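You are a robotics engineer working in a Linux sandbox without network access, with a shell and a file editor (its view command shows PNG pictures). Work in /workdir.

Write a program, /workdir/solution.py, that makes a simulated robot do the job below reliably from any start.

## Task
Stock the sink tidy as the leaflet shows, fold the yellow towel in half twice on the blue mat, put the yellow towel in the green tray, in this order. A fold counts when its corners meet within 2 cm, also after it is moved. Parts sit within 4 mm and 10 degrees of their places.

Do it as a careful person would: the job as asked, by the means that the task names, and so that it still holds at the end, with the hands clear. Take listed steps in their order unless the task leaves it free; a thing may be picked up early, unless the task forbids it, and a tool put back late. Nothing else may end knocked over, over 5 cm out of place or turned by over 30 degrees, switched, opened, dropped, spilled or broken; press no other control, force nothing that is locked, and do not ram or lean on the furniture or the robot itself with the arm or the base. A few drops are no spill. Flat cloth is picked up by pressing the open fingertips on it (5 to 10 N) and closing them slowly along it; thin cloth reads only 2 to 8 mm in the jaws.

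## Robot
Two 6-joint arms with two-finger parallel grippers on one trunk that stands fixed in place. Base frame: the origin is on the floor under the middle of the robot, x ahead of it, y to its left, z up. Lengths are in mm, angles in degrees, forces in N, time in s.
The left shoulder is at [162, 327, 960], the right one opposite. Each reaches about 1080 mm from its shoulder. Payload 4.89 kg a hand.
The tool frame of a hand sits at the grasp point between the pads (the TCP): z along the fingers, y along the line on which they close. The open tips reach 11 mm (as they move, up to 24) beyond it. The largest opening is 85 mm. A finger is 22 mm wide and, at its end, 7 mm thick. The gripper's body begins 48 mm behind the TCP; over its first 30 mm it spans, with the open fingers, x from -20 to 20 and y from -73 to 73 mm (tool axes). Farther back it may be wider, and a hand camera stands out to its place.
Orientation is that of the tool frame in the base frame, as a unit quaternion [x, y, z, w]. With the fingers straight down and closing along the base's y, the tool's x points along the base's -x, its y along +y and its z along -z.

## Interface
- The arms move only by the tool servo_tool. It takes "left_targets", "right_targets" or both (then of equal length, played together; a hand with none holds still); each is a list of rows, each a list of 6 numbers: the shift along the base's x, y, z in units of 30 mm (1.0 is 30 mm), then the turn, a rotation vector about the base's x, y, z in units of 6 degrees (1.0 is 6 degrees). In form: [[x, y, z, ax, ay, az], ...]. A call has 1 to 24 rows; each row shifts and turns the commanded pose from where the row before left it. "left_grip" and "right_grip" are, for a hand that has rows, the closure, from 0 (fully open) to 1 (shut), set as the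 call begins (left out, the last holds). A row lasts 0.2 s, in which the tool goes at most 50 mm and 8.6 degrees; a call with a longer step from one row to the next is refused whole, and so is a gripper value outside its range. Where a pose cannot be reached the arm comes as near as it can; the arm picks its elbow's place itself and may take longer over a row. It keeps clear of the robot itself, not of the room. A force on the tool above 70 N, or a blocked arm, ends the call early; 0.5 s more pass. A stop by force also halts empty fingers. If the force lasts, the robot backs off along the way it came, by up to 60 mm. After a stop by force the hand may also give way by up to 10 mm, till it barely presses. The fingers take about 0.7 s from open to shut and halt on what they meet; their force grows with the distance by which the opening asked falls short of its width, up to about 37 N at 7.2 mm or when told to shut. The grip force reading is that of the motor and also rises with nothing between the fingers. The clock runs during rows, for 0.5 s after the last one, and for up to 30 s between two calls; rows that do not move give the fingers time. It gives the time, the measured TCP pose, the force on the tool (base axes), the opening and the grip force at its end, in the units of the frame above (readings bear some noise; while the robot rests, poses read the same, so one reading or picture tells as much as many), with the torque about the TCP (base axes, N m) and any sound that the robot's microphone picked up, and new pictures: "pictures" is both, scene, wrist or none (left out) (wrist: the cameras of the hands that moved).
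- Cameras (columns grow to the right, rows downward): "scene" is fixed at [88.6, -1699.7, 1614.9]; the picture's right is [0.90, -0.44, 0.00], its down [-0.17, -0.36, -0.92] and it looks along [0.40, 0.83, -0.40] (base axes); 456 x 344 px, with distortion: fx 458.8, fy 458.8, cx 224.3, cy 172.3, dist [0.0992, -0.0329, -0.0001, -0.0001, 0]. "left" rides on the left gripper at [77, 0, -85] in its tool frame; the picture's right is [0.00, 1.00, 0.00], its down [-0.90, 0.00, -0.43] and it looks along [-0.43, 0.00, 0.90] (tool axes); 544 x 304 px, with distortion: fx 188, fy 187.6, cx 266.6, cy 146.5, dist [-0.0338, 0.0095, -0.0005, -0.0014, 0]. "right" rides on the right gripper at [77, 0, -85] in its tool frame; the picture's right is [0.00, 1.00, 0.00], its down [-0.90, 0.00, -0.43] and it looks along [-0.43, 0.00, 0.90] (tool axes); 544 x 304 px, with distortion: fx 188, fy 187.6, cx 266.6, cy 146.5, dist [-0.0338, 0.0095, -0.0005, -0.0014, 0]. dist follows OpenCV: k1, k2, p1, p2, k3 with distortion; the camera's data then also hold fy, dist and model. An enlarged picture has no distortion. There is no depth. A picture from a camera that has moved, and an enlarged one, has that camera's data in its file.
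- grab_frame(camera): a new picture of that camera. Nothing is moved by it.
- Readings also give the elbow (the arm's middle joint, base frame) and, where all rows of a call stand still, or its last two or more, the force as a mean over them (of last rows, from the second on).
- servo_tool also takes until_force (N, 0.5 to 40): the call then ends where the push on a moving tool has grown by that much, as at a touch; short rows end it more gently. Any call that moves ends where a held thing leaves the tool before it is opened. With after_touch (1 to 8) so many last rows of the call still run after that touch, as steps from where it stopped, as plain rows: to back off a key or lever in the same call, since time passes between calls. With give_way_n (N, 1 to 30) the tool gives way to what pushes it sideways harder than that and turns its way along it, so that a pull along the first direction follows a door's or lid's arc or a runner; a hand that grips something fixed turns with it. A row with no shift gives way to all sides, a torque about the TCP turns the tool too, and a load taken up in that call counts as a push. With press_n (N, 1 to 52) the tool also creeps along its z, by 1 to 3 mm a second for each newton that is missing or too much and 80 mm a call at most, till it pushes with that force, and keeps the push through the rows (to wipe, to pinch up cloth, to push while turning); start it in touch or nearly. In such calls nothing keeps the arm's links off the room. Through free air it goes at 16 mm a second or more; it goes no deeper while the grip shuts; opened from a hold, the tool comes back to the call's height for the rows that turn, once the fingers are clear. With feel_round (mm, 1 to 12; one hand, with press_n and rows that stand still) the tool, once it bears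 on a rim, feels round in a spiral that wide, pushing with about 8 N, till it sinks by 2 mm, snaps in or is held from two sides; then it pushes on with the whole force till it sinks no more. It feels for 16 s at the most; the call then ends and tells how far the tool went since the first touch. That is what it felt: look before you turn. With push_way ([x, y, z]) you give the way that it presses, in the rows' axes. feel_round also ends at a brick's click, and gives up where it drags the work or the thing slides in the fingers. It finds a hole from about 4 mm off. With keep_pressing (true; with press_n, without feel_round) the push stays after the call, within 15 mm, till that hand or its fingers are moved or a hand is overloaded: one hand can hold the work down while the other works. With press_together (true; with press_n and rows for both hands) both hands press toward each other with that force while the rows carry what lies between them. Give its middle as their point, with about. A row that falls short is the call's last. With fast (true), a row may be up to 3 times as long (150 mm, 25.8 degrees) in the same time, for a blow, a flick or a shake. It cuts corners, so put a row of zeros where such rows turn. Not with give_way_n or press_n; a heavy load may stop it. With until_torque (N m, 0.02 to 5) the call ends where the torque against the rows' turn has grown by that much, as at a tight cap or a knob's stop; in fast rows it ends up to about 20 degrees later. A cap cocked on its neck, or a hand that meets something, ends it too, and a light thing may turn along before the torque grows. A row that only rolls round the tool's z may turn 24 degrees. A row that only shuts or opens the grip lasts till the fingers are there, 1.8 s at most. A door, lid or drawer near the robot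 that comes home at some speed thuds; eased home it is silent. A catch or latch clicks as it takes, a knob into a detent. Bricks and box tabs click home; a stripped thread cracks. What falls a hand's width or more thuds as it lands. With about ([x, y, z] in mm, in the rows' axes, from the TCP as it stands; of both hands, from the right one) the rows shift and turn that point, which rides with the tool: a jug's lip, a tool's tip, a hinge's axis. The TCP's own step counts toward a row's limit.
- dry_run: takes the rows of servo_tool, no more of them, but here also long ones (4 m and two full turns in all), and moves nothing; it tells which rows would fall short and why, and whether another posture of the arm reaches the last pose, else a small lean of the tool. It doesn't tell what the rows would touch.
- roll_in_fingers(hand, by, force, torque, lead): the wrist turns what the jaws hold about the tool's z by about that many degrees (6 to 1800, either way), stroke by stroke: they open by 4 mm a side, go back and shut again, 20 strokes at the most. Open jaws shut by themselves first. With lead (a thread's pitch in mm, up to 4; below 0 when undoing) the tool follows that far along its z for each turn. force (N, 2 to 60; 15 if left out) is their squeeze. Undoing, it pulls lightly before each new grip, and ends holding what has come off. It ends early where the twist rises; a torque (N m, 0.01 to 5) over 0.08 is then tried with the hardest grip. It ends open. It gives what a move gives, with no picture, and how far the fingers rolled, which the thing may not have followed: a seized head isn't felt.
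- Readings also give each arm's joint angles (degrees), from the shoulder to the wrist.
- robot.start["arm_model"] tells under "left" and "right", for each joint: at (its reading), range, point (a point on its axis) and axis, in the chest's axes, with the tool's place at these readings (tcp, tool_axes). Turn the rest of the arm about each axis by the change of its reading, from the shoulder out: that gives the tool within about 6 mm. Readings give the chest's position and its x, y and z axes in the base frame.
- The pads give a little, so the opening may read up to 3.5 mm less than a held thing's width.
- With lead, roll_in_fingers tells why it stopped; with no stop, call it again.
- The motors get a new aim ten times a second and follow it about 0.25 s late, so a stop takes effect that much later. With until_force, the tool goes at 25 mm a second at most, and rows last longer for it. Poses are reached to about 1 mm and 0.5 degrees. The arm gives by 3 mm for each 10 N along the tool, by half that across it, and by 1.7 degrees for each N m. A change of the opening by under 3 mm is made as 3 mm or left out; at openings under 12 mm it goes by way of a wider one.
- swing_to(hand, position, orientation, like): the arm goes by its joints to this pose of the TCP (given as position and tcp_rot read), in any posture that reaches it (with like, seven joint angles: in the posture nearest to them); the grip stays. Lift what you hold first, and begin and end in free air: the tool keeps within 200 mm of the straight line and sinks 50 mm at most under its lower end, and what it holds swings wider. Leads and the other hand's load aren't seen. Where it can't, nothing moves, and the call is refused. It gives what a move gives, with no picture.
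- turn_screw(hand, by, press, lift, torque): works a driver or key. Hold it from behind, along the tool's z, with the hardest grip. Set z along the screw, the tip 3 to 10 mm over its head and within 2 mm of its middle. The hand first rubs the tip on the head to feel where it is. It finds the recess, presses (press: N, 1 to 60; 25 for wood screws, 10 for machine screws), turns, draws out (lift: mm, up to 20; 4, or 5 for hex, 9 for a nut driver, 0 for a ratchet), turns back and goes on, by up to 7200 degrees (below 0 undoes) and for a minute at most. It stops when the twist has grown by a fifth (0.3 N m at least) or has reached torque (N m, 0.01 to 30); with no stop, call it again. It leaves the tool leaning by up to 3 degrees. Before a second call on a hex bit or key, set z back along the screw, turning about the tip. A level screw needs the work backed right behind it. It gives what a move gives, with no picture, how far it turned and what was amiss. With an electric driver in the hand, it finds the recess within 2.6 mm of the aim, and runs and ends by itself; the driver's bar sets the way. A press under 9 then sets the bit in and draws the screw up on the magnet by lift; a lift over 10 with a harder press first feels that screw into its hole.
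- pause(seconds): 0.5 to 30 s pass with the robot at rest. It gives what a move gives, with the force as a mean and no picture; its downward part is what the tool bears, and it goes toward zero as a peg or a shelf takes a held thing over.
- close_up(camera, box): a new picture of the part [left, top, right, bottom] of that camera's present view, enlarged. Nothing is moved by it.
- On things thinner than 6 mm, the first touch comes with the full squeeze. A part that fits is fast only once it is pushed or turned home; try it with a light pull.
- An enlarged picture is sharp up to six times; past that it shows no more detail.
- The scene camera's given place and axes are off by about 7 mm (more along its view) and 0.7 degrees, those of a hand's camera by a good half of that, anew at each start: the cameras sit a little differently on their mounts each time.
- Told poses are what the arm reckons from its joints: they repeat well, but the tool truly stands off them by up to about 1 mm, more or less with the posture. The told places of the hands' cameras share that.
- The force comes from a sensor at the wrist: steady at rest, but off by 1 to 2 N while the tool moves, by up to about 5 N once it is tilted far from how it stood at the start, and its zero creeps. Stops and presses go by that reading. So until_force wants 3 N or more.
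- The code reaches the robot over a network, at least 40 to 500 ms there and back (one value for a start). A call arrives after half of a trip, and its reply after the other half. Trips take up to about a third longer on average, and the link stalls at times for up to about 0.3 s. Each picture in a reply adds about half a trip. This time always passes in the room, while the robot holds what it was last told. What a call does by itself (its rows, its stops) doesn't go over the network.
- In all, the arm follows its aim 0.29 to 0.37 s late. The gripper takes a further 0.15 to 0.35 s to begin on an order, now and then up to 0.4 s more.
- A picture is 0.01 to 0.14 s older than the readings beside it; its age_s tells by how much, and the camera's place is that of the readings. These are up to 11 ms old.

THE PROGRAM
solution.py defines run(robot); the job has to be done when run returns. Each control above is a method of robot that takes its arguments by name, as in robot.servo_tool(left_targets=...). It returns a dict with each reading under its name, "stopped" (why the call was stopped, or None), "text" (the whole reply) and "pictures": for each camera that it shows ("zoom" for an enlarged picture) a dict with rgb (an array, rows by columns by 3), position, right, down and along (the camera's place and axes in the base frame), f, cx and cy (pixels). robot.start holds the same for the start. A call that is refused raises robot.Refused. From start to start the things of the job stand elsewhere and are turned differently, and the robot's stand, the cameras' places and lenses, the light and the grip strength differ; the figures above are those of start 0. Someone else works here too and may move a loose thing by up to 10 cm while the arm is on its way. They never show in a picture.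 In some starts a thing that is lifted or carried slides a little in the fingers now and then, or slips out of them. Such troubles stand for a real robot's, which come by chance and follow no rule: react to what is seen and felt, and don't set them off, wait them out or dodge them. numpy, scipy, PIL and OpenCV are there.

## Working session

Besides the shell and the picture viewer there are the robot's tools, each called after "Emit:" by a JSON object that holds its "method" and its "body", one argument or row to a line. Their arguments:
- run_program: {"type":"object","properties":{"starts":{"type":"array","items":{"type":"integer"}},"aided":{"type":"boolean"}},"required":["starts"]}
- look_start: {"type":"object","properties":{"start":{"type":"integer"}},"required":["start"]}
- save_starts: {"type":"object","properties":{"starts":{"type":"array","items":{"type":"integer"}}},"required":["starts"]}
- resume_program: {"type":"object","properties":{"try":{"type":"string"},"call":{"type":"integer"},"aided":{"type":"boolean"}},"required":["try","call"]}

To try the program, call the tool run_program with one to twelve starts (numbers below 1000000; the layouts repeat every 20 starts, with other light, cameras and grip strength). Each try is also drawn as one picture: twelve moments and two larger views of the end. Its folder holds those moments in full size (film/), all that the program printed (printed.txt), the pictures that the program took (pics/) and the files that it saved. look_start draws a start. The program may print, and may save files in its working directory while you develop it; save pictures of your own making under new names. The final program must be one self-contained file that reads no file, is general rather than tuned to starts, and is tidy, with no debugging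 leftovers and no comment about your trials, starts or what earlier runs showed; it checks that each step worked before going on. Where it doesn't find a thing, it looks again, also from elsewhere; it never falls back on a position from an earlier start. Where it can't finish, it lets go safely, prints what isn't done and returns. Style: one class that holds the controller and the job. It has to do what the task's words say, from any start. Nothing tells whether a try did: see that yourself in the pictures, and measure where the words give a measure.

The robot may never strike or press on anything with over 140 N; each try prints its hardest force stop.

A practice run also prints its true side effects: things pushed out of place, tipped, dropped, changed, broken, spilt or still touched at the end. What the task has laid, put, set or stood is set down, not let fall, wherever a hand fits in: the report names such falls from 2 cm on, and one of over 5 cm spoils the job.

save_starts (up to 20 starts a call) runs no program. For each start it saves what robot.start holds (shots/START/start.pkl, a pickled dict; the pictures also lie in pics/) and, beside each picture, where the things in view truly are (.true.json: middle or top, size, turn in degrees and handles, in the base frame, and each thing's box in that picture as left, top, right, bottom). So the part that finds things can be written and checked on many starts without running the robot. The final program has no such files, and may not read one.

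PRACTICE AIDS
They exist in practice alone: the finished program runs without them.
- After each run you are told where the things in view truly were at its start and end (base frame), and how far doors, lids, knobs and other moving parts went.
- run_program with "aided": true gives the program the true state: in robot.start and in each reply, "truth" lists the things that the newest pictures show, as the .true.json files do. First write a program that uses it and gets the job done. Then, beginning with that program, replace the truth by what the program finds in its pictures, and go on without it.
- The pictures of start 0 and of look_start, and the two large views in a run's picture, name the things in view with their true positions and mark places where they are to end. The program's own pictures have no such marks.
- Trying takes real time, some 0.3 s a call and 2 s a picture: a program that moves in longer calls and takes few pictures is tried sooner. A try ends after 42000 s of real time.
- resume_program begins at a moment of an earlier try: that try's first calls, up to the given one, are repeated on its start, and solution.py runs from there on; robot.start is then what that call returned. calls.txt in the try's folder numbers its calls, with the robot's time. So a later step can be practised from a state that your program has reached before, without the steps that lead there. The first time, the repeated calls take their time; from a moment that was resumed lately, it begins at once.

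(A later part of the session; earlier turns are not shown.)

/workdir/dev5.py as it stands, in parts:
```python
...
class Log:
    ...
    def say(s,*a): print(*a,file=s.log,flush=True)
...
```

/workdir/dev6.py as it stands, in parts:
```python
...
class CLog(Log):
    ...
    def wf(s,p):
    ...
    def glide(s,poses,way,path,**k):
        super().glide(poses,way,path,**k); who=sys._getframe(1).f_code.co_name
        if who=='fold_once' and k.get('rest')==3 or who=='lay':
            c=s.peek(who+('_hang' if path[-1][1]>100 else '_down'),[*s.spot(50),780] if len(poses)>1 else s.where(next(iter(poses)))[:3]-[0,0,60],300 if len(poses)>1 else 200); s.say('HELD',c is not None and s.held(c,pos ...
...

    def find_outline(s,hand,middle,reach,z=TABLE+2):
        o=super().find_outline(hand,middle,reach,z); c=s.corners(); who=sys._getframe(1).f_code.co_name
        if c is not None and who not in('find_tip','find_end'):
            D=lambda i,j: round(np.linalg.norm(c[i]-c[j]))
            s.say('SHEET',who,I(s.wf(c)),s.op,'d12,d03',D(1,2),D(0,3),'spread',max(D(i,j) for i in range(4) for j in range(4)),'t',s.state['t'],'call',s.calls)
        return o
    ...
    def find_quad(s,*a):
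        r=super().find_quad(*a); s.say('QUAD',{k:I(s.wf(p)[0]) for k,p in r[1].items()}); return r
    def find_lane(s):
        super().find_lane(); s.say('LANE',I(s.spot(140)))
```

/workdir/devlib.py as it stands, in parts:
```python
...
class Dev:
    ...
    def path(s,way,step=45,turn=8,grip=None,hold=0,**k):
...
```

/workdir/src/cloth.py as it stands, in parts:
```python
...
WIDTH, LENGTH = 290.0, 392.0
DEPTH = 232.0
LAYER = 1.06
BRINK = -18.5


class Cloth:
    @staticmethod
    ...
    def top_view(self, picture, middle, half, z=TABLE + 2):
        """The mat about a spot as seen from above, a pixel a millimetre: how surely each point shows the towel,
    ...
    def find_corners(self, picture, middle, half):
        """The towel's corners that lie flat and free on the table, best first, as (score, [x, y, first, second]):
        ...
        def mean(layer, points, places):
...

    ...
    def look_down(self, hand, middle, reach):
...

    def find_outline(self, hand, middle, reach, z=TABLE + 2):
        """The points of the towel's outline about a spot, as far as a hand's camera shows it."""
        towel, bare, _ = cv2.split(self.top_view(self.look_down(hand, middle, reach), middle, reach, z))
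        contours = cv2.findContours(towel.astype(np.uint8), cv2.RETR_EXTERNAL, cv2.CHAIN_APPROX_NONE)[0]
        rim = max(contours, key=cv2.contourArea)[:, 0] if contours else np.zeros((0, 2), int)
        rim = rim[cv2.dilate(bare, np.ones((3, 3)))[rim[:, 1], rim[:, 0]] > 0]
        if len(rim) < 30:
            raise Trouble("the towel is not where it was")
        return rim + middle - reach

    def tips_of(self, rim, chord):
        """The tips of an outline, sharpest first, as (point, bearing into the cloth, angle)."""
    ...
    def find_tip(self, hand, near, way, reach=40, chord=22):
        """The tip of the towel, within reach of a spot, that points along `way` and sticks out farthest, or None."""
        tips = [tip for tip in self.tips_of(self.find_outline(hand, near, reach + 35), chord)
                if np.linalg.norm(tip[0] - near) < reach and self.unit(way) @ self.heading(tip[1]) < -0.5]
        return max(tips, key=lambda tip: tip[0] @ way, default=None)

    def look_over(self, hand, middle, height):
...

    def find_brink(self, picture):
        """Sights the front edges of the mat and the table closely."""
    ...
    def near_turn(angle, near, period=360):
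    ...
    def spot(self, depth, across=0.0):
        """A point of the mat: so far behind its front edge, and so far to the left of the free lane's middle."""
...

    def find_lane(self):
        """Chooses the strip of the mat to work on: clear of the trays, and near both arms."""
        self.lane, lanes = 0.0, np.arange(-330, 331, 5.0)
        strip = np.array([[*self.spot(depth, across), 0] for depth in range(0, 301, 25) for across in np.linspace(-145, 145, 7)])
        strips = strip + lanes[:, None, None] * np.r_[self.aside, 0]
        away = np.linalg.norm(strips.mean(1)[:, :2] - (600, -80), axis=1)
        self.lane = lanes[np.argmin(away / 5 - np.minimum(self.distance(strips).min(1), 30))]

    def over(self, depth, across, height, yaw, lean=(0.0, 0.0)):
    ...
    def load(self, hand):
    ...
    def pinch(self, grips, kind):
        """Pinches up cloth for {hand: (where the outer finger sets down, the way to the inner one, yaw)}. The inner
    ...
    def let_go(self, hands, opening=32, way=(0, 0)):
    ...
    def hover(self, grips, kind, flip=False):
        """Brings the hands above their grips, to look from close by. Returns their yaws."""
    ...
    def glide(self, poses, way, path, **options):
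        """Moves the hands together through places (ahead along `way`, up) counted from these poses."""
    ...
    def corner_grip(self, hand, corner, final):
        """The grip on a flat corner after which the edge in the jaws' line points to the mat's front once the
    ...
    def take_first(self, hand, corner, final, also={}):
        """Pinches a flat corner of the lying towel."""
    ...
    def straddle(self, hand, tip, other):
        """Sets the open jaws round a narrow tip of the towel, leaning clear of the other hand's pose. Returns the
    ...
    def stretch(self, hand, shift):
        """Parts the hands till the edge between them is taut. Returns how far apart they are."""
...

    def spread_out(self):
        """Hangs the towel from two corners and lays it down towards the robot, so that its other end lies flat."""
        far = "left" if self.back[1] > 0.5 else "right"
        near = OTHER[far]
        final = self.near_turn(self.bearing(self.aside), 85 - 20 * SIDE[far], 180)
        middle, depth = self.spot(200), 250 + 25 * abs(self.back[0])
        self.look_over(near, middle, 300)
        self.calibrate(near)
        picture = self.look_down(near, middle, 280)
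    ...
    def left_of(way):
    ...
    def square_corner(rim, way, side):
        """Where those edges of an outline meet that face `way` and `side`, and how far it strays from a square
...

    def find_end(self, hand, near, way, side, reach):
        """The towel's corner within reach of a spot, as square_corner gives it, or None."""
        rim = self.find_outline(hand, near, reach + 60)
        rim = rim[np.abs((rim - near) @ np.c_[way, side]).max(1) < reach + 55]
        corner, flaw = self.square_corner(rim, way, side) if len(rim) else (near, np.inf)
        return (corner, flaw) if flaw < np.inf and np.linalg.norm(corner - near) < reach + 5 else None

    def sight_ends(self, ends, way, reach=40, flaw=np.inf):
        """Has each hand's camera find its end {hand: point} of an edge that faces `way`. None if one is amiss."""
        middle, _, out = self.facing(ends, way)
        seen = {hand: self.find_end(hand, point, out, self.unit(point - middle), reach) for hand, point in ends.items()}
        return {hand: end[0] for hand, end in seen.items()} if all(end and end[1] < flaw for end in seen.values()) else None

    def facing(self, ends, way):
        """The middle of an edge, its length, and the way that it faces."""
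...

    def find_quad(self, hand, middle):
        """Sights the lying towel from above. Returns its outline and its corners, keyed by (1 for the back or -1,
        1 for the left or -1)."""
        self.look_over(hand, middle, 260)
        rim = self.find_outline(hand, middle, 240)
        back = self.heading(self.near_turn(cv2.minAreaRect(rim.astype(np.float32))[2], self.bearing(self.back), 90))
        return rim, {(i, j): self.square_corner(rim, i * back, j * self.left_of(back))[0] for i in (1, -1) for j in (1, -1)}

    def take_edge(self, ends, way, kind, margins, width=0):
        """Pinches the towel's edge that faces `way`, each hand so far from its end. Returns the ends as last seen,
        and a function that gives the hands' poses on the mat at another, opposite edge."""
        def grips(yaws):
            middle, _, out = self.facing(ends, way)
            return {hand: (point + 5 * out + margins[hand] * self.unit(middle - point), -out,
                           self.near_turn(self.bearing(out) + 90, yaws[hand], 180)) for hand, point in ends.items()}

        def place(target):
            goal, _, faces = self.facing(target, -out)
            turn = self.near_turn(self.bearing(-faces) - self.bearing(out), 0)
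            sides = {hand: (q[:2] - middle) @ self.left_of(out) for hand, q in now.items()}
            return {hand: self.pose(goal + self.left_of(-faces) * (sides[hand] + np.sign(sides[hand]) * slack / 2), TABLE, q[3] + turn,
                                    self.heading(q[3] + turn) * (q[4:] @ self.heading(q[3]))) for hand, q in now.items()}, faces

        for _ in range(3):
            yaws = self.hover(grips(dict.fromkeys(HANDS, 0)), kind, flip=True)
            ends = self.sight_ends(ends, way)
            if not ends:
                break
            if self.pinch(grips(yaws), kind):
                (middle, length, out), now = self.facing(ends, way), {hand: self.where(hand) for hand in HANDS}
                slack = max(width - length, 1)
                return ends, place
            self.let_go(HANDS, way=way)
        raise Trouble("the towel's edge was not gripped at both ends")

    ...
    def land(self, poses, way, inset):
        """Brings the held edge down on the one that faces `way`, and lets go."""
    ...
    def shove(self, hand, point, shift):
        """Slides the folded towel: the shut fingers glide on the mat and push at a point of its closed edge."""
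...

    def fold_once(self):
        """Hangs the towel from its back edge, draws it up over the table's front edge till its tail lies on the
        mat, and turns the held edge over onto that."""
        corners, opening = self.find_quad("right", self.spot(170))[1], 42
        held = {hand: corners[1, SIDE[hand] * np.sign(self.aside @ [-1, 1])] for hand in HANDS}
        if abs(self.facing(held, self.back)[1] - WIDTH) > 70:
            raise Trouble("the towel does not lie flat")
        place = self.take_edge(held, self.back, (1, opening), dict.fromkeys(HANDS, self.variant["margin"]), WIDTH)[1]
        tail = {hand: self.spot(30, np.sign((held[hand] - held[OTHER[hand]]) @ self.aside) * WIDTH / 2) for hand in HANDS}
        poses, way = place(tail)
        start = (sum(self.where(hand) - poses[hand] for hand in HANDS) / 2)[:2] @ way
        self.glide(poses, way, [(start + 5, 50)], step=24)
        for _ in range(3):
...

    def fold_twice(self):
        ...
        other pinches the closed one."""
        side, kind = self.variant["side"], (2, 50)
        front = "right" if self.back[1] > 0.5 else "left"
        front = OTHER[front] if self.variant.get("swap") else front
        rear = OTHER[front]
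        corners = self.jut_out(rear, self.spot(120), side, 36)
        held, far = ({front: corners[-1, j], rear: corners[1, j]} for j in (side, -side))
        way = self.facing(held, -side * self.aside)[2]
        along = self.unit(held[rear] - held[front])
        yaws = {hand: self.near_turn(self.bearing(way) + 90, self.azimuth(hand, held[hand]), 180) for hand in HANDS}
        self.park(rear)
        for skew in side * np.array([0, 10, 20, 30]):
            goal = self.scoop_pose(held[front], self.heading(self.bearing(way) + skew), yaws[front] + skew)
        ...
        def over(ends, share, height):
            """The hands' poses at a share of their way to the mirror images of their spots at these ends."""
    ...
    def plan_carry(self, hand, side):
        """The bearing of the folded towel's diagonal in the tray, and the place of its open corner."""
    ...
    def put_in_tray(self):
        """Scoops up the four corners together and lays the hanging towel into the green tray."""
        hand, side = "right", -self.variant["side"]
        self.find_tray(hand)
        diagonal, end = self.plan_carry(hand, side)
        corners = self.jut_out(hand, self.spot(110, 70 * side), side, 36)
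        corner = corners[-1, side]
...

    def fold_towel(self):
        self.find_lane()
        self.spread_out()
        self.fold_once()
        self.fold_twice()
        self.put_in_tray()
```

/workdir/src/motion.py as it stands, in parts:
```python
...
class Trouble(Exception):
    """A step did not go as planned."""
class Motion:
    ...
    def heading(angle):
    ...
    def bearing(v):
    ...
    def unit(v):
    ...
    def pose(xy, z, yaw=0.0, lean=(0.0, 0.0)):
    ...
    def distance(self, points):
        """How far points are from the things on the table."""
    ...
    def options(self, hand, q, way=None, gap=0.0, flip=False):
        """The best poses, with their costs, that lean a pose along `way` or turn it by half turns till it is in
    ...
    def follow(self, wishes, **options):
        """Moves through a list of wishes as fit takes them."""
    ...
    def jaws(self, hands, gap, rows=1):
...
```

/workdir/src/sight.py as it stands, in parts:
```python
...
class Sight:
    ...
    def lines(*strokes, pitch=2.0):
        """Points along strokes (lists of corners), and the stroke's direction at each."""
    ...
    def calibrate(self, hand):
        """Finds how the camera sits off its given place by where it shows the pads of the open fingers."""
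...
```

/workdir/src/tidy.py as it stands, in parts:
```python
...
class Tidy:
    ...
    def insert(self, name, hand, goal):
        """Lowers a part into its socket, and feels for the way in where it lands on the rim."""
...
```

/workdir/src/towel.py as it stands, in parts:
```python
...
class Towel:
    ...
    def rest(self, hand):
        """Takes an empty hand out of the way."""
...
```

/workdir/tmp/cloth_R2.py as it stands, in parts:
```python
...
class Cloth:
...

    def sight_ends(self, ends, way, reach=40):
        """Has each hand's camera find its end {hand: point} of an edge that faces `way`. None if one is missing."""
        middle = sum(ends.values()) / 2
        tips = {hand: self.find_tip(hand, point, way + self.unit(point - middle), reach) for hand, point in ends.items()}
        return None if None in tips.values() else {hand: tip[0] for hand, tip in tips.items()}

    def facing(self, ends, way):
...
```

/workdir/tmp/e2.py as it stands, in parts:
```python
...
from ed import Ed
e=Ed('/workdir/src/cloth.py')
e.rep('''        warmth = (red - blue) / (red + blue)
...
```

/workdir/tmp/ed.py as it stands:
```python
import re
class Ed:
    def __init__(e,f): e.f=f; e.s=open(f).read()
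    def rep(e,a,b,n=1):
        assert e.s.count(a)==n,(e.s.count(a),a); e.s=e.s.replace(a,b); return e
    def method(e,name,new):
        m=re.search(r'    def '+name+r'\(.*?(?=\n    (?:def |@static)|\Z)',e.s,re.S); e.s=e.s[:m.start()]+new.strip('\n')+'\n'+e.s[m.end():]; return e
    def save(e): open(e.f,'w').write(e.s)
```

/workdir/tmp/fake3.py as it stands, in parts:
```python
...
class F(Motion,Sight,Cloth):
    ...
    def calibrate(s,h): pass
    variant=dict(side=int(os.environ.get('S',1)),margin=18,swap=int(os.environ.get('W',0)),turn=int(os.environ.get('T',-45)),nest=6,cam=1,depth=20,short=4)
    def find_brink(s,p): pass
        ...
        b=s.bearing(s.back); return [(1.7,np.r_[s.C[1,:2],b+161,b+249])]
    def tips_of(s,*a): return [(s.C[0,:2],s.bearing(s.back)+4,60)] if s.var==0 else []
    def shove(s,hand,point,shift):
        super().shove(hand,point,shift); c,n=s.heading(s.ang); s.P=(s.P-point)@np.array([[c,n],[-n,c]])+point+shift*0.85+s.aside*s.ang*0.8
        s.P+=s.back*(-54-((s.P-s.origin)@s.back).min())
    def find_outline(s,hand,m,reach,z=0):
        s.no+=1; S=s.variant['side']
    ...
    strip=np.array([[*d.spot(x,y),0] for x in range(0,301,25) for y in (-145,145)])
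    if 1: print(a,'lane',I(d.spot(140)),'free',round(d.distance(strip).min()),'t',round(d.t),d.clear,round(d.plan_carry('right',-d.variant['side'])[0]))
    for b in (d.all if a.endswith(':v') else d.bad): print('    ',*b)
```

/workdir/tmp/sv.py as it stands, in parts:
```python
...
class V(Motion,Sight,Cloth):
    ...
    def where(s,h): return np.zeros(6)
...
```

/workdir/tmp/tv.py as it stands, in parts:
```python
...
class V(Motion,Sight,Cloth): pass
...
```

View /workdir/tmp/m1.png

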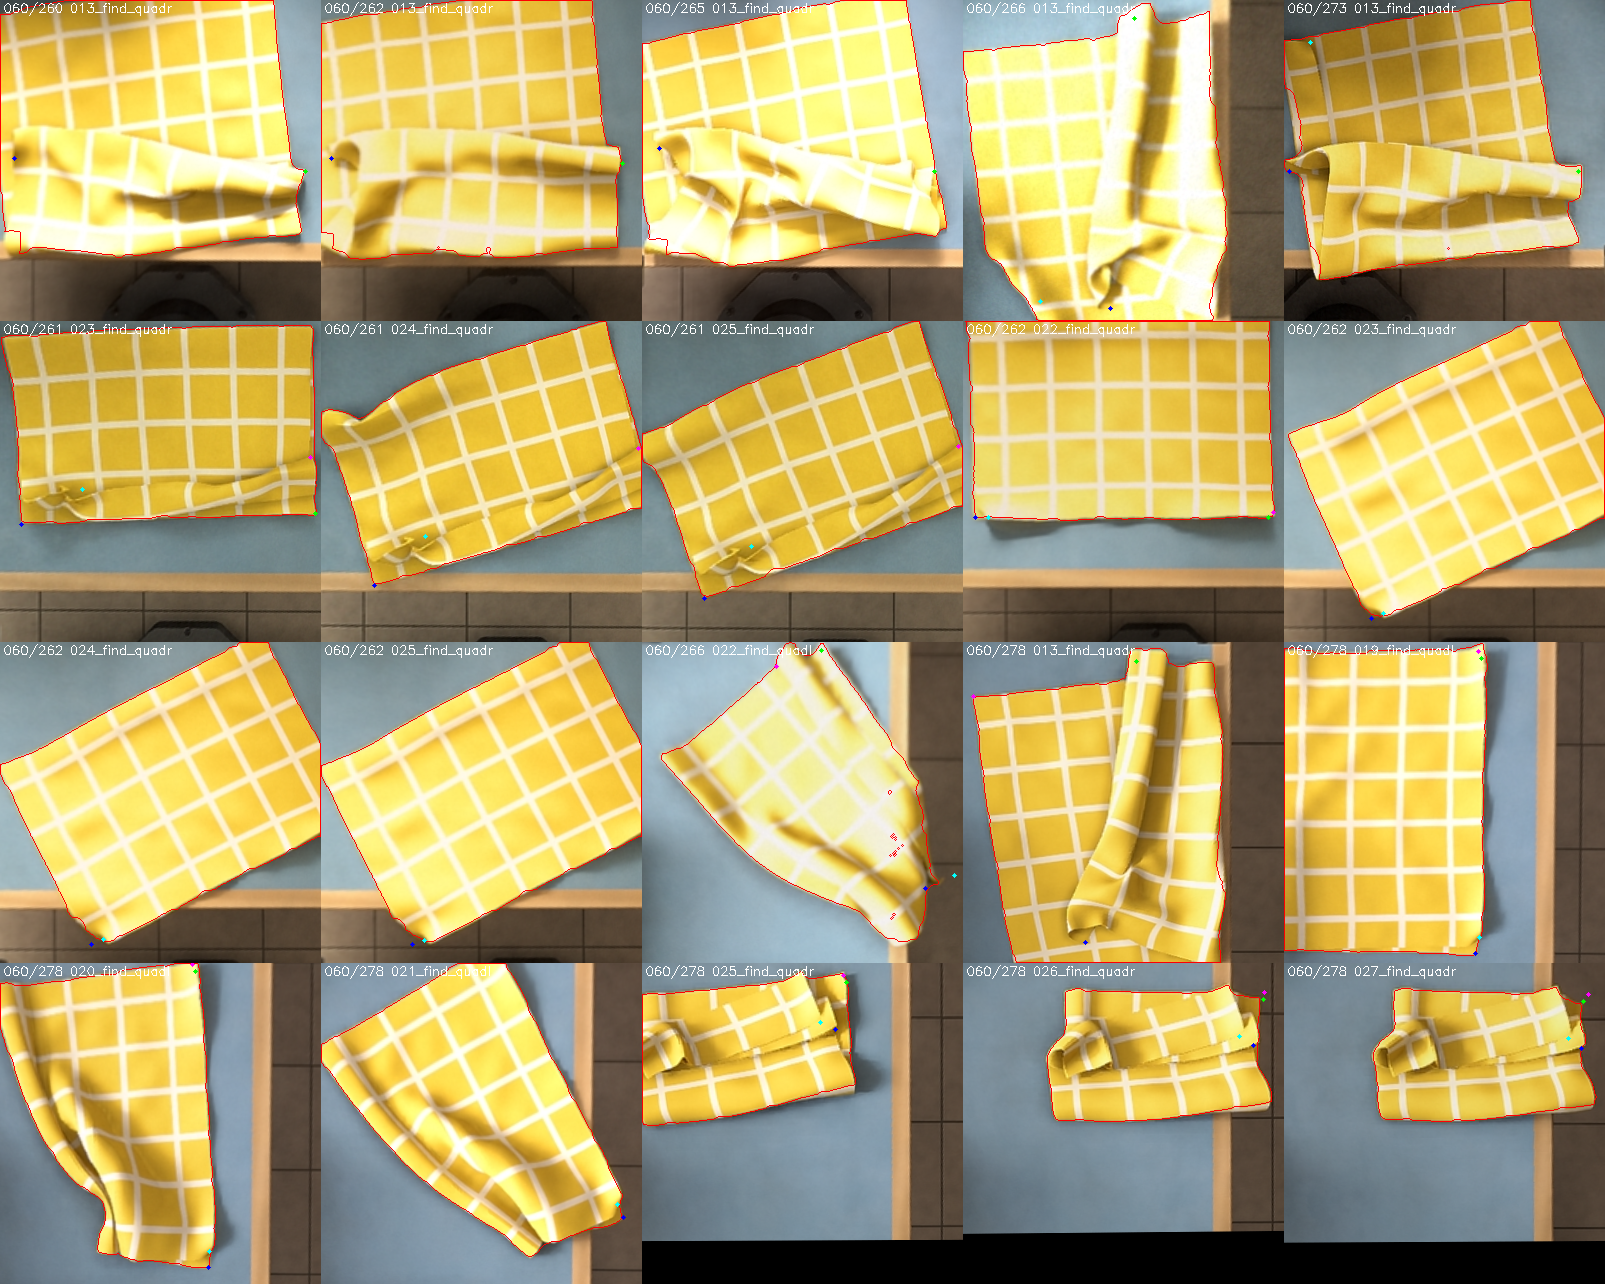

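View /workdir/tmp/m.png

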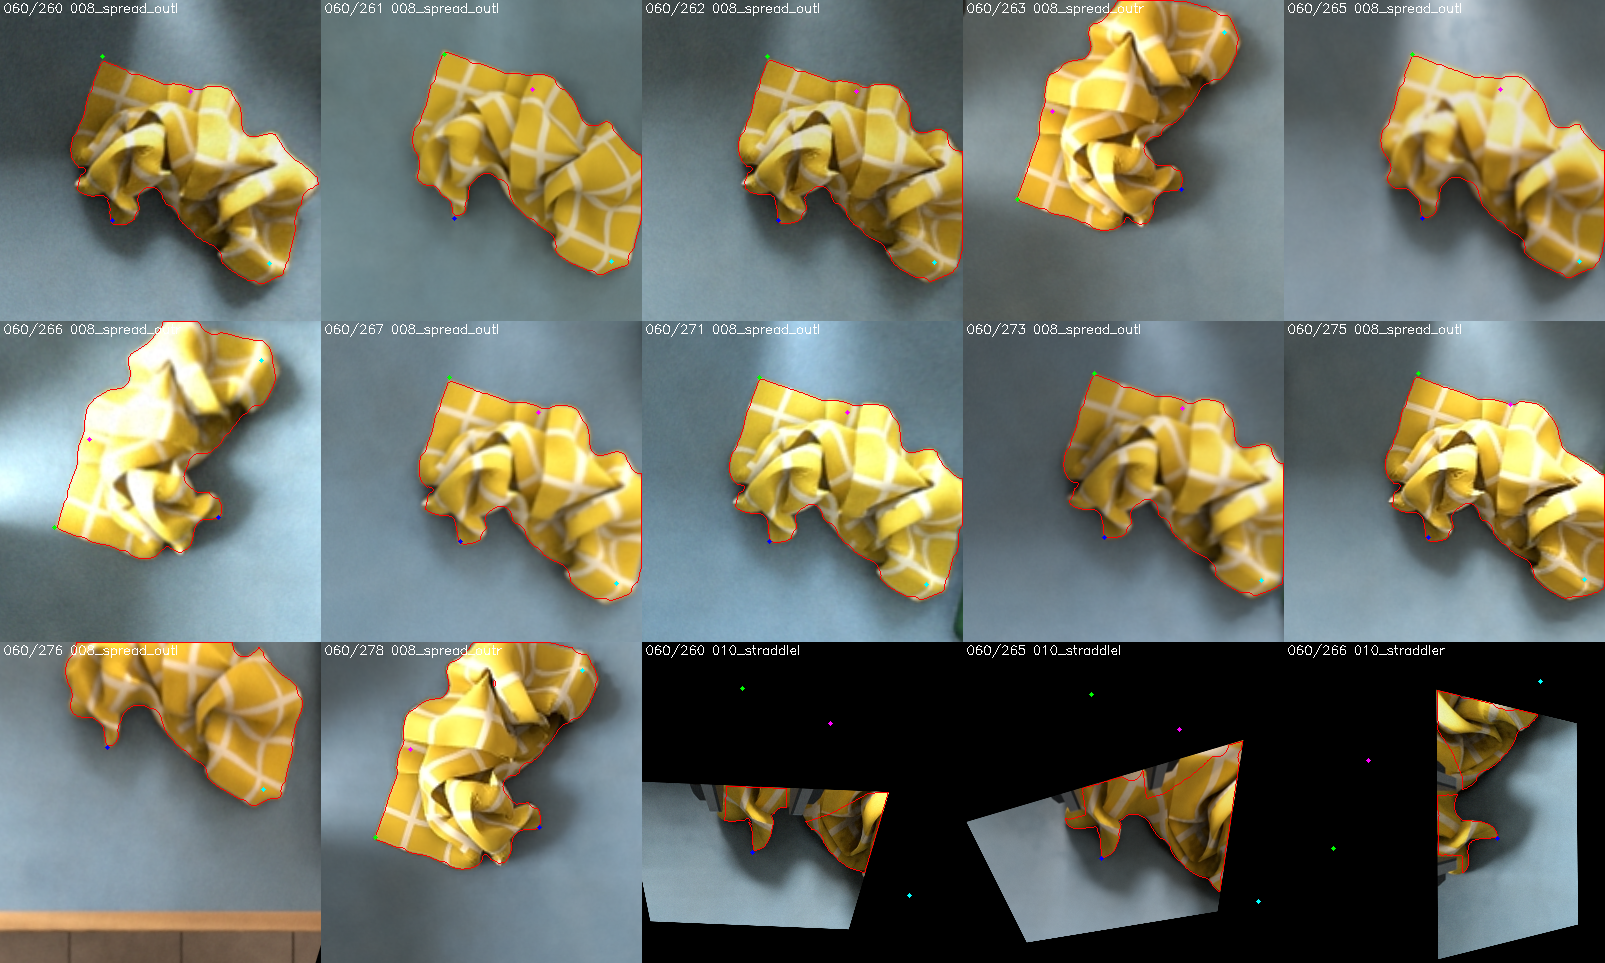

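```bash
cd /workdir && cat > tmp/e3.py <<'EOF'
import sys; sys.path.insert(0,'/workdir/tmp')
from ed import Ed
e=Ed('/workdir/src/cloth.py')
e.rep('BRINK = -18.5\n','BRINK = -18.5\nJUT = 34.0\nSLANT = 13.2\n')
e.method('find_outline','''
    def find_outline(self, hand, middle, reach, whole=False):
        """The points of the towel's outline about a spot, as a hand's camera shows it. A whole outline also runs
        along what hides the towel."""
        towel, bare, _ = cv2.split(self.top_view(self.look_down(hand, middle, reach), middle, reach))
        contours = cv2.findContours(towel.astype(np.uint8), cv2.RETR_EXTERNAL, cv2.CHAIN_APPROX_NONE)[0]
        rim = max(contours, key=cv2.contourArea)[:, 0] if contours else np.zeros((0, 2), int)
        rim = rim[whole | (cv2.dilate(bare, np.ones((3, 3)))[rim[:, 1], rim[:, 0]] > 0)]
        if len(rim) < 30:
            raise Trouble("the towel is not where it was")
        return rim + middle - reach
''')
e.rep("self.tips_of(self.find_outline(hand, near, reach + 35), chord)","self.tips_of(self.find_outline(hand, near, reach + 35, True), chord)")
e.method('find_lane','''
    def find_lane(self, corners):
        """Chooses the strip of the mat to work on: near both arms, and so that a towel with these corners (depth,
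        across) lies clear of the trays, with room for a finger on its left."""
        self.lane, lanes = 0.0, np.arange(-330, 331, 3.0)
        rim = self.lines([[*self.spot(depth, across + 12 * (across > 0)), 0] for depth, across in (*corners, corners[0])], pitch=15)[0]
        rims = rim + lanes[:, None, None] * np.r_[self.aside, 0]
        away = np.linalg.norm(rims.mean(1)[:, :2] - (600, -80), axis=1)
        self.lane = lanes[np.argmin(away / 5 - np.minimum(self.distance(rims).min(1), 30))]
''')
e.method('spread_out','''
    def lay_forward(self, poses, sag={}):
        """Lowers the hanging towel from these poses and trails it towards the robot, so that its other end lies
        flat. Piles up the rest. Some hands may sag."""
        sagging = {hand: q - [0, 0, sag.get(hand, 0), 0, 0, 0] for hand, q in poses.items()}
        depth, drag = self.depth(sum(poses.values()) / 2), self.variant["drag"]
        self.glide(sagging, -self.back, [(0, 417)], step=30, rest=1)
        self.glide(sagging, -self.back, [(0, 397), (3, 380), (74 + drag / 3, 348), (230 + drag, 240)], step=30)
        self.glide(poses, -self.back, [(depth - 55, 150), (depth - 65 - drag / 2, 24)], step=36)
        self.let_go(HANDS, way=-self.back)

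    def spread_out(self):
        """Hangs the towel from two corners and lays it down towards the robot."""
        far = "left" if self.back[1] > 0.5 else "right"
        near = OTHER[far]
        final = self.near_turn(self.bearing(self.aside), 85 - 20 * SIDE[far], 180)
        middle, sag = self.spot(200), self.variant["sag"]
        self.look_over(near, middle, 300)
        self.calibrate(near)
        picture = self.look_down(near, middle, 280)
        self.find_brink(picture)
        corners = self.find_corners(picture, middle, 290)
        if not corners:
            raise Trouble("no corner of the towel was seen")
        best = corners[0][1]
        tips = [tip for tip in self.tips_of(self.find_outline(near, middle, 280, True), 30)
                if np.linalg.norm(tip[0] - best[:2]) > 100 and tip[2] > 40 and self.distance(np.r_[tip[0], 0]) > 40]
        other = self.options(far, self.pose(best, TABLE, self.corner_grip(far, best, final)[far][2]))[0][0]
        second = self.straddle(near, tips[0], other) if tips else None
        if second is None:
            raise Trouble("no second tip")
        self.take_first(far, best, final)
        self.jaws([near], 0)

        def abreast(depth, span, height):
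            return {far: self.over(depth, -span / 2, height, final), near: self.over(depth, span / 2, height, second)}

        lifted = {hand: self.where(hand) + [0, 0, 70, 0, 0, 0] for hand in HANDS}
        turning = {hand: (q + abreast(220, 225, 270)[hand][0]) / 2 for hand, q in lifted.items()}
        apart = turning[far][:2] - turning[near][:2]
        for hand, sign in ((far, 1), (near, -1)):
            turning[hand][:2] += sign * (200 * self.unit(apart) - apart) / 2
        self.follow([*({hand: (q, None) for hand, q in poses.items()} for poses in (lifted, turning)), abreast(220, 225, 270),
                     abreast(DEPTH, 242, 420)], step=36, rest=1)
        span = self.stretch(near, 60 * self.aside)
        if not 246 < span < 300:
            raise Trouble("not the short edge")
        self.lay_forward({hand: q for hand, (q, _) in abreast(DEPTH, np.sqrt((span - 6) ** 2 - sag ** 2), 0).items()}, {near: sag})
''')
e.rep('DEPTH = 232.0','DEPTH = 275.0')
e.method('find_end','''
    def find_end(self, hand, near, way, side, reach):
        """The towel's corner within reach of a spot, as square_corner gives it, or None."""
        corner, flaw = self.square_corner(self.find_outline(hand, near, reach + 60), way, side)
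        return (corner, flaw) if flaw < np.inf and np.linalg.norm(corner - near) < reach + 5 else None
''')
e.method('sight_ends','''
    def sight_ends(self, ends, way, reach=40):
        """Has each hand's camera find its end {hand: point} of an edge that faces `way`, as find_end does."""
        middle, _, out = self.facing(ends, way)
        return {hand: self.find_end(hand, point, out, self.unit(point - middle), reach) for hand, point in ends.items()}
''')
e.method('find_quad','''
    def find_quad(self, hand, middle, slant=0.0):
        """Sights the lying towel from above. Returns its outline, its corners, keyed by (1 for the back or -1,
        1 for the left or -1), and their flaws."""
        self.look_over(hand, middle, 260)
        rim = self.find_outline(hand, middle, 240)
        back = self.heading(self.near_turn(cv2.minAreaRect(rim.astype(np.float32))[2], self.bearing(self.back) + slant, 90))
        seen = {(i, j): self.square_corner(rim, i * back, j * self.left_of(back)) for i in (1, -1) for j in (1, -1)}
        return rim, *({key: corner[k] for key, corner in seen.items()} for k in (0, 1))

    def by_hand(self, left, right):
        """The ends of an edge, the left one first, given to the hands."""
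        return dict(zip(HANDS, (left, right) if self.aside @ [-1, 1] > 0 else (right, left)))

    def edge(self, depth, slant=0.0):
        """The ends of a short edge across the lane."""
        half = WIDTH / 2 * self.heading(self.bearing(self.aside) + slant)
        return self.by_hand(self.spot(depth) + half, self.spot(depth) - half)
''')
e.method('take_edge','''
    def take_edge(self, ends, way, width=0):
        """Pinches the towel's edge that faces `way` near its ends. Returns a function that gives the hands' poses on
        the mat at another, opposite edge, so wide, and the way that this one faces."""
        def grips(yaws):
            middle, _, out = self.facing(ends, way)
            return {hand: (point + 5 * out + 18 * self.unit(middle - point), -out,
                           self.near_turn(self.bearing(out) + 90, yaws[hand], 180)) for hand, point in ends.items()}

        def place(target):
            goal, _, faces = self.facing(target, -out)
            turn = self.near_turn(self.bearing(-faces) - self.bearing(out), 0)
            sides = {hand: (q[:2] - middle) @ self.left_of(out) for hand, q in now.items()}
            return {hand: self.pose(goal + self.left_of(-faces) * (sides[hand] + np.sign(sides[hand]) * slack / 2), TABLE, q[3] + turn,
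                                    self.heading(q[3] + turn) * (q[4:] @ self.heading(q[3]))) for hand, q in now.items()}, faces

        for _ in range(3):
            yaws = self.hover(grips(dict.fromkeys(HANDS, 0)), HEM, flip=True)
            ends = {hand: end[0] if end else ends[hand] for hand, end in self.sight_ends(ends, way).items()}
            if self.pinch(grips(yaws), HEM):
                (middle, length, out), now = self.facing(ends, way), {hand: self.where(hand) for hand in HANDS}
                slack = np.clip(width - length, 1, 10)
                self.glide({hand: np.r_[q[:2], TABLE, q[3:]] for hand, q in now.items()}, -out, [(5, 50)], step=24)
                return place
            self.let_go(HANDS, way=way)
        raise Trouble("the towel's edge was not gripped at both ends")
''')
e.rep('JUT = 34.0\n','JUT = 34.0\nHEM, CREASE = (1, 42), (2, 50)\n')
e.method('lies_at','''
    def draw_up(self, poses, way, length):
        """Hangs the held towel down before the table, and draws it up over the edge till the hands are so far
        behind these poses: its lower end then lies flat."""
        clear = max(self.depth(q) for q in poses.values()) + 70
        self.glide(poses, way, [(clear - 150, 260), (clear - 50, 375), (clear, 380)], step=36, rest=3)
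        self.glide(poses, way, [(clear, 290), (clear - 60, 270), ((clear - 60 - length) / 2, 232), (-length, 190)], step=30)
''')
e.method('jut_out','''
    def jut_out(self, hand, middle, side, enough):
        """Slides the folded towel by its back edge till its front corner on that side juts out far enough over the
        table's edge. Returns its corners."""
        slant = SLANT
        for _ in range(5):
            rim, corners, _ = self.find_quad(hand, middle, slant)
            lack = self.depth(corners[-1, side]) - BRINK + JUT
            if lack < JUT - enough:
                return corners
            room = {j: self.distance(np.c_[np.linspace(corners[-1, j], corners[1, j], 9), np.zeros(9)]).min() for j in (1, -1)}
            way = np.clip((min(room[side], 46) - min(room[-side], 40)) / 100 - 0.04, -0.15, 0.15) * side * self.aside - self.back
            middle, edge = sum(corners.values()) / 4, self.unit(corners[1, -side] - corners[1, side])
            slant = self.near_turn(self.bearing(edge) - self.bearing(self.aside), 0, 180)
            lever = 22 - 1.5 * side * slant
            along = np.linalg.solve(np.c_[edge, way], middle + lever * side * self.aside - corners[1, side])[0]
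            point = rim[np.argmin(np.linalg.norm(rim - corners[1, side] - max(along, 24) * edge, axis=1))]
            self.shove(hand, point, (1.05 * lack + 5) * way)
            middle -= lack / 2 * self.back
        raise Trouble("the towel could not be slid to the table's edge")
''')
e.method('fold_once','''
    def flatten(self):
        """Lays the towel out anew, from one end and then from the other, till its back edge lies flat and free.
        Returns that edge's ends."""
        for _ in range(3):
            _, corners, flaws = self.find_quad("right", self.spot(170))
            ends = self.by_hand(corners[1, 1], corners[1, -1])
            if abs(self.facing(ends, self.back)[1] - WIDTH) < 13 and max(flaws[1, 1], flaws[1, -1]) < 16:
                return ends
            poses, way = self.take_edge(ends, self.back)(self.edge(70))
            self.draw_up(poses, way, 237)
            self.glide(poses, way, [(-230, 130), (-190, 24)], step=36)
            self.let_go(HANDS, way=-way)
            corners = self.find_quad("right", self.spot(170))[1]
            self.lay_forward(self.take_edge(self.by_hand(corners[-1, 1], corners[-1, -1]), way, WIDTH)(self.edge(DEPTH))[0])
        raise Trouble("the towel does not lie flat")

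    def fold_once(self, ends):
        """Hangs the towel from the ends of its back edge, draws it up till its lower end lies at the front, aslant
        and with the left corner jutting out, and turns the held edge over onto that."""
        place = self.take_edge(ends, self.back, WIDTH)
        depth, (cos, sin) = BRINK - JUT + WIDTH / 2 * self.heading(SLANT)[1], self.heading(SLANT)
        self.find_lane([(depth + back * cos - left * sin, back * sin + left * cos) for back, left in
                        ((0, -WIDTH / 2), (0, WIDTH / 2), (200, WIDTH / 2), (200, -WIDTH / 2))])
        tail, length = self.edge(depth, SLANT), 237
        outer, inner = sorted(HANDS, key=lambda hand: self.depth(tail[hand]))
        poses, way = place(tail)
        for _ in range(4):
            self.draw_up(poses, way, length)
            self.glide(poses, way, [(5 - length, 170), (-150, 105), (-75, 55)], step=24, rest=1)
            seen = self.sight_ends(tail, way, 45)
            if all(seen.values()) and seen[inner][1] < 14 and seen[outer][1] < 24:
                off = {hand: np.array([way, self.left_of(way)]) @ (seen[hand][0] - tail[hand]) for hand in HANDS}
                if abs(off[inner][0]) < 8 and abs(off[outer][1] - off[inner][1]) < 16:
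                    shift = off[inner][0] * way + (off[inner][1] + self.variant["nest"]) * self.left_of(way)
                    return self.land(*place({hand: end + shift for hand, end in tail.items()}), HEM[1] - 8)
                length += off[inner][0]
        raise Trouble("the towel's lower half did not lie flat")
''')
e.rep('''        side, kind = self.variant["side"], (2, 50)
        front = "right" if self.back[1] > 0.5 else "left"
        front = OTHER[front] if self.variant.get("swap") else front
        rear = OTHER[front]
        corners = self.jut_out(rear, self.spot(120), side, 36)
        held, far = ({front: corners[-1, j], rear: corners[1, j]} for j in (side, -side))
        way = self.facing(held, -side * self.aside)[2]
''','''        kind = CREASE
        front = "right" if self.back[1] > 0.5 else "left"
        rear = OTHER[front]
        corners = self.jut_out(rear, self.spot(60, 20), 1, 18)
        held, far = ({front: corners[-1, j], rear: corners[1, j]} for j in (1, -1))
        way = self.facing(held, -self.aside)[2]
''')
e.rep("for skew in side * np.array([0, 10, 20, 30]):","for skew in (0, 10, 20, 30):")
e.rep('''        hand, side = "right", -self.variant["side"]
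''','''        hand, side = "right", -1
''')
e.rep("corners = self.jut_out(hand, self.spot(110, 70 * side), side, 36)","corners = self.jut_out(hand, self.spot(90, -50), side, 27)")
e.rep('''        self.find_lane()
        self.spread_out()
        self.fold_once()
''','''        self.find_lane([(0, -WIDTH / 2), (0, WIDTH / 2), (DEPTH, WIDTH / 2), (DEPTH, -WIDTH / 2)])
        self.spread_out()
        self.fold_once(self.flatten())
''')
e.save()
e=Ed('/workdir/dev6.py')
e.rep("def find_outline(s,hand,middle,reach,z=TABLE+2):\n        o=super().find_outline(hand,middle,reach,z)","def find_outline(s,hand,middle,reach,whole=False):\n        o=super().find_outline(hand,middle,reach,whole)")
e.rep("s.say('QUAD',{k:I(s.wf(p)[0]) for k,p in r[1].items()})","s.say('QUAD',sys._getframe(1).f_code.co_name,[I([*s.wf(p)[0],min(r[2][k],99)]) for k,p in r[1].items()])")
e.rep("def find_lane(s):\n        super().find_lane()","def find_lane(s,c):\n        super().find_lane(c)")
e.rep("if who=='fold_once' and k.get('rest')==3 or who=='lay':","if who=='lay_forward' and path==[(0,417)] or who=='lay':")
e.save()
EOF
python3 tmp/e3.py; cat > tmp/q.py <<'EOF'
import sys; sys.path.insert(0,'/workdir/tmp')
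from tv import *
I=lambda a: np.round(a).astype(int).tolist()
V.look_down=lambda s,*a: s.P
V.look_over=lambda s,*a: None
for g in sys.argv[1:]:
  for f in sorted(glob.glob('/workdir/runs/'+g)):
    v,D=load(f); v.P=D['pic']; wf=lambda p: I([(p[:2]-v.spot(0))@v.back,(p[:2]-v.spot(0))@v.aside])
    try:
        if 'quad' in f:
            _,c,fl=v.find_quad('right',v.spot(170)); print(f[14:],[(wf(c[k]),round(min(99,fl[k]))) for k in c],round(np.linalg.norm(c[1,1]-c[1,-1])))
        else:
            C=np.array([t for t in D['truth'] if t['name']=='yellow towel'][0]['own_corners']); s=1 if (f[-5]=='l')==(v.back[0]>.5) else -1
            r=v.find_end('x',v.spot(55,145*s),-v.back,s*v.aside,45); print(f[14:],r and (wf(r[0]),round(r[1])),[wf(c)+[round(c[2]-741)] for c in C[:2]][s<0])
    except Exception as e: print(f,e)
EOF
python3 tmp/q.py '060_*/013_find_quad?.pkl' '060_*/01[78]_fold_once?.pkl'
```

```text
060_start260/013_find_quadr.pkl [([232, 180], 6), ([275, -108], 1), ([-6, 149], 10), ([19, -141], 6)] 292
060_start261/013_find_quadr.pkl [([229, 132], 29), ([273, -121], 2), ([18, 162], 13), ([3, -137], 3)] 257
060_start262/013_find_quadr.pkl [([225, 183], 6), ([261, -108], 2), ([-14, 162], 20), ([5, -139], 4)] 293
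060_start263/013_find_quadr.pkl [([204, 180], 8), ([227, -112], 1), ([-6, 167], 10), ([-12, -137], 8)] 292
060_start265/013_find_quadr.pkl [([200, 190], 6), ([260, -101], 1), ([-15, 146], 15), ([22, -145], 4)] 296
060_start266/013_find_quadr.pkl [([181, 176], 19), ([250, -109], 2), ([-3, 158], 9), ([7, -142], 7)] 293
060_start267/013_find_quadr.pkl [([214, 194], 9), ([264, -100], 2), ([-8, 154], 18), ([28, -144], 12)] 298
060_start271/013_find_quadr.pkl [([193, 198], 19), ([260, -94], 1), ([-7, 159], 30), ([25, -149], 14)] 300
060_start273/013_find_quadr.pkl [([210, 160], 2), ([251, -85], 2), ([-30, 128], 7), ([7, -131], 14)] 248
/workdir/runs/060_start276/013_find_quadr.pkl the towel is not where it was
060_start278/013_find_quadr.pkl [([197, 184], 8), ([239, -104], 2), ([-11, 159], 7), ([1, -142], 17)] 292
060_start260/017_fold_oncel.pkl ([57, 151], 2) [60, 151, 0]
060_start260/018_fold_oncer.pkl ([56, -140], 2) [55, -142, 5]
060_start262/017_fold_oncel.pkl ([59, 150], 3) [61, 150, 0]
060_start262/018_fold_oncer.pkl ([58, -140], 3) [60, -143, 7]
/workdir/runs/060_start263/017_fold_oncel.pkl the towel is not where it was
/workdir/runs/060_start263/018_fold_oncer.pkl the towel is not where it was
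060_start265/017_fold_oncel.pkl ([55, 157], 2) [56, 158, 0]
060_start265/018_fold_oncer.pkl ([50, -137], 6) [54, -135, 1]
/workdir/runs/060_start266/017_fold_oncel.pkl the towel is not where it was
/workdir/runs/060_start266/018_fold_oncer.pkl the towel is not where it was
060_start267/017_fold_oncel.pkl ([57, 155], 1) [57, 153, 0]
060_start267/018_fold_oncer.pkl ([59, -137], 2) [62, -139, 9]
060_start271/017_fold_oncel.pkl ([56, 164], 6) [56, 163, 13]
060_start271/018_fold_oncer.pkl ([63, -125], 4) [65, -126, 11]
/workdir/runs/060_start273/017_fold_oncel.pkl the towel is not where it was
060_start273/018_fold_oncer.pkl ([48, -140], 3) [51, -143, 4]
/workdir/runs/060_start278/017_fold_oncel.pkl the towel is not where it was
/workdir/runs/060_start278/018_fold_oncer.pkl the towel is not where it was
```

```bash
cd /workdir && cat > tmp/e4.py <<'EOF'
import sys; sys.path.insert(0,'/workdir/tmp')
from ed import Ed
e=Ed('/workdir/src/cloth.py')
e.rep('''        rim = rim[whole | (cv2.dilate(bare, np.ones((3, 3)))[rim[:, 1], rim[:, 0]] > 0)]
        if len(rim) < 30:
            raise Trouble("the towel is not where it was")
        return rim + middle - reach
''','''        return rim[whole | (cv2.dilate(bare, np.ones((3, 3)))[rim[:, 1], rim[:, 0]] > 0)] + middle - reach
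''')
e.rep('''        corner, flaw = self.square_corner(self.find_outline(hand, near, reach + 60), way, side)
''','''        rim = self.find_outline(hand, near, reach + 60)
        corner, flaw = self.square_corner(rim, way, side) if len(rim) else (near, np.inf)
''')
e.rep('''        rim = self.find_outline(hand, middle, 240)
''','''        rim = self.find_outline(hand, middle, 240)
        if len(rim) < 200:
            raise Trouble("the towel is not where it was")
''')
e.rep("max(flaws[1, 1], flaws[1, -1]) < 16","max(flaws[1, 1], flaws[1, -1]) < 14")
e.save()
e=Ed('/workdir/tmp/fake3.py')
e.rep("variant=dict(side=int(os.environ.get('S',1)),margin=18,swap=int(os.environ.get('W',0)),turn=int(os.environ.get('T',-45)),nest=6,cam=1,depth=20,short=4)","variant=dict(turn=-45,nest=3,depth=20,short=0,sag=45,drag=45)")
e.method('shove','''
    def shove(s,hand,point,shift):
        super().shove(hand,point,shift); c,n=s.heading(-13); s.P=(s.P-point)@np.array([[c,n],[-n,c]])+point+shift; s.P+=s.back*(-52-s.depth(s.P[0]))
''')
e.method('find_outline','''
    def find_outline(s,hand,m,reach,whole=0):
        f=sys._getframe(2); who=f.f_code.co_name; s.no+=1
        box=lambda lo,hi,r,l: np.array([s.spot(*p) for p in ((lo,r),(lo,l),(hi,l),(hi,r))])
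        if who=='flatten':
            s.nc+=1; s.P=box(0,225,-145,145) if s.nc>1 or not s.var else box(0,225,-145,115)
            if s.nc==2: s.P=box(70,300,-145,145)
        elif who=='jut_out' and f.f_locals['_']==0 if who=='jut_out' and isinstance(f.f_locals.get('_'),int) else False:
            c,n=s.heading(SLANT); s.P=np.array([s.spot(*p) for p in np.array([(0,-145),(0,145*(f.f_locals['side']>0)),(200,145*(f.f_locals['side']>0)),(200,-145)])@np.array([[c,n],[-n,c]])+[-19.5,0]])
        elif who!='jut_out': s.P=box(0,200,0,140)
        r=s.lines(s.P[[0,1,2,3,0]],pitch=1)[0]
        if who=='jut_out': s.clear=getattr(s,'clear',[])+[round(s.distance(np.c_[r,np.full(len(r),742)]).min())]
        return r
''')
e.method('unused','    pass')
e.rep("if s.var==0 else []","")
e.rep("round(d.plan_carry('right',-d.variant['side'])[0])","round(d.plan_carry('right',-1)[0])")
e.save()
EOF
python3 tmp/e4.py; time python3 tmp/fake3.py 0:1 2 3:1 5 6 8 9 11:1 13 14 15 16 18 2>&1 | cut -c1-220
```

```text
0:1 lane [760, -174] free -5 t 269 [43, 73, 93] 58
2 lane [760, -128] free 29 t 189 [41, 41, 79] 30
3:1 lane [715, -90] free 18 t 263 [41, 103, 128] 144
     take_first/hover/travel {'l': [657, 87, 823, 70, 4, 7]} [[-1, 202]] 34 [('l', 3, 0)]
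     flatten/let_go {'l': [564, 45, 854, 0, -9, 7], 'r': [788, 45, 854, 0, -3, -2]} [[17, 219], [76, 23]] -1 []
     look_over/park/travel {'l': [430, 470, 1090, 0, 0, 0]} [[12, 195]] -1 []
     look_over/park/travel {'r': [430, -470, 1090, 0, 0, 0]} [[145, 68]] -3 []
     look_over/park/travel {'l': [430, 470, 1090, 0, 0, 0]} [[1, 20]] 29 [('l', 3, 0)]
5 lane [760, -246] free -1 t 191 [23, 23, 55] 12
6 lane [703, -90] free 8 t 183 [20, 20, 67] 124
     take_first/hover/travel {'l': [657, 87, 823, 70, 4, 7]} [[-1, 202]] 34 [('l', 3, 0)]
     look_over/park/travel {'r': [430, -470, 1090, 0, 0, 0]} [[83, 102]] 0 []
     look_over/park/travel {'l': [430, 470, 1090, 0, 0, 0]} [[1, 30]] 27 [('l', 3, 0)]
8 lane [760, -173] free 82 t 190 [40, 148, 170] 60
9 lane [760, -109] free 81 t 190 [47, 142, 176] 38
11:1 lane [760, -150] free -11 t 268 [2, 2, 46] 22
13 lane [760, -141] free -6 t 189 [11, 11, 49] 16
14 lane [760, -110] free 41 t 190 [79, 79, 101] 42
15 lane [760, -40] free -20 t 194 [12, 12, 44] 192
     land/release/follow {'l': [647, -184, 830, 13, 0, 0], 'r': [810, -146, 830, 13, -11, -4]} [[68, 73], [-3, 41]] 20 [('r', 'green tray', 4)]
16 lane [760, -267] free 9 t 191 [34, 34, 72] 40
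18 lane [709, -90] free 40 t 184 [42, 67, 87] 114
     take_first/hover/travel {'l': [657, 87, 823, 70, 4, 7]} [[-1, 202]] 34 [('l', 3, 0)]
     look_over/park/travel {'r': [430, -470, 1090, 0, 0, 0]} [[137, 97]] -1 []
     look_over/park/travel {'l': [430, 470, 1090, 0, 0, 0]} [[1, 25]] 27 [('l', 3, 0)]
real	0m12.650s
user	0m12.692s
sys	0m0.129s
```

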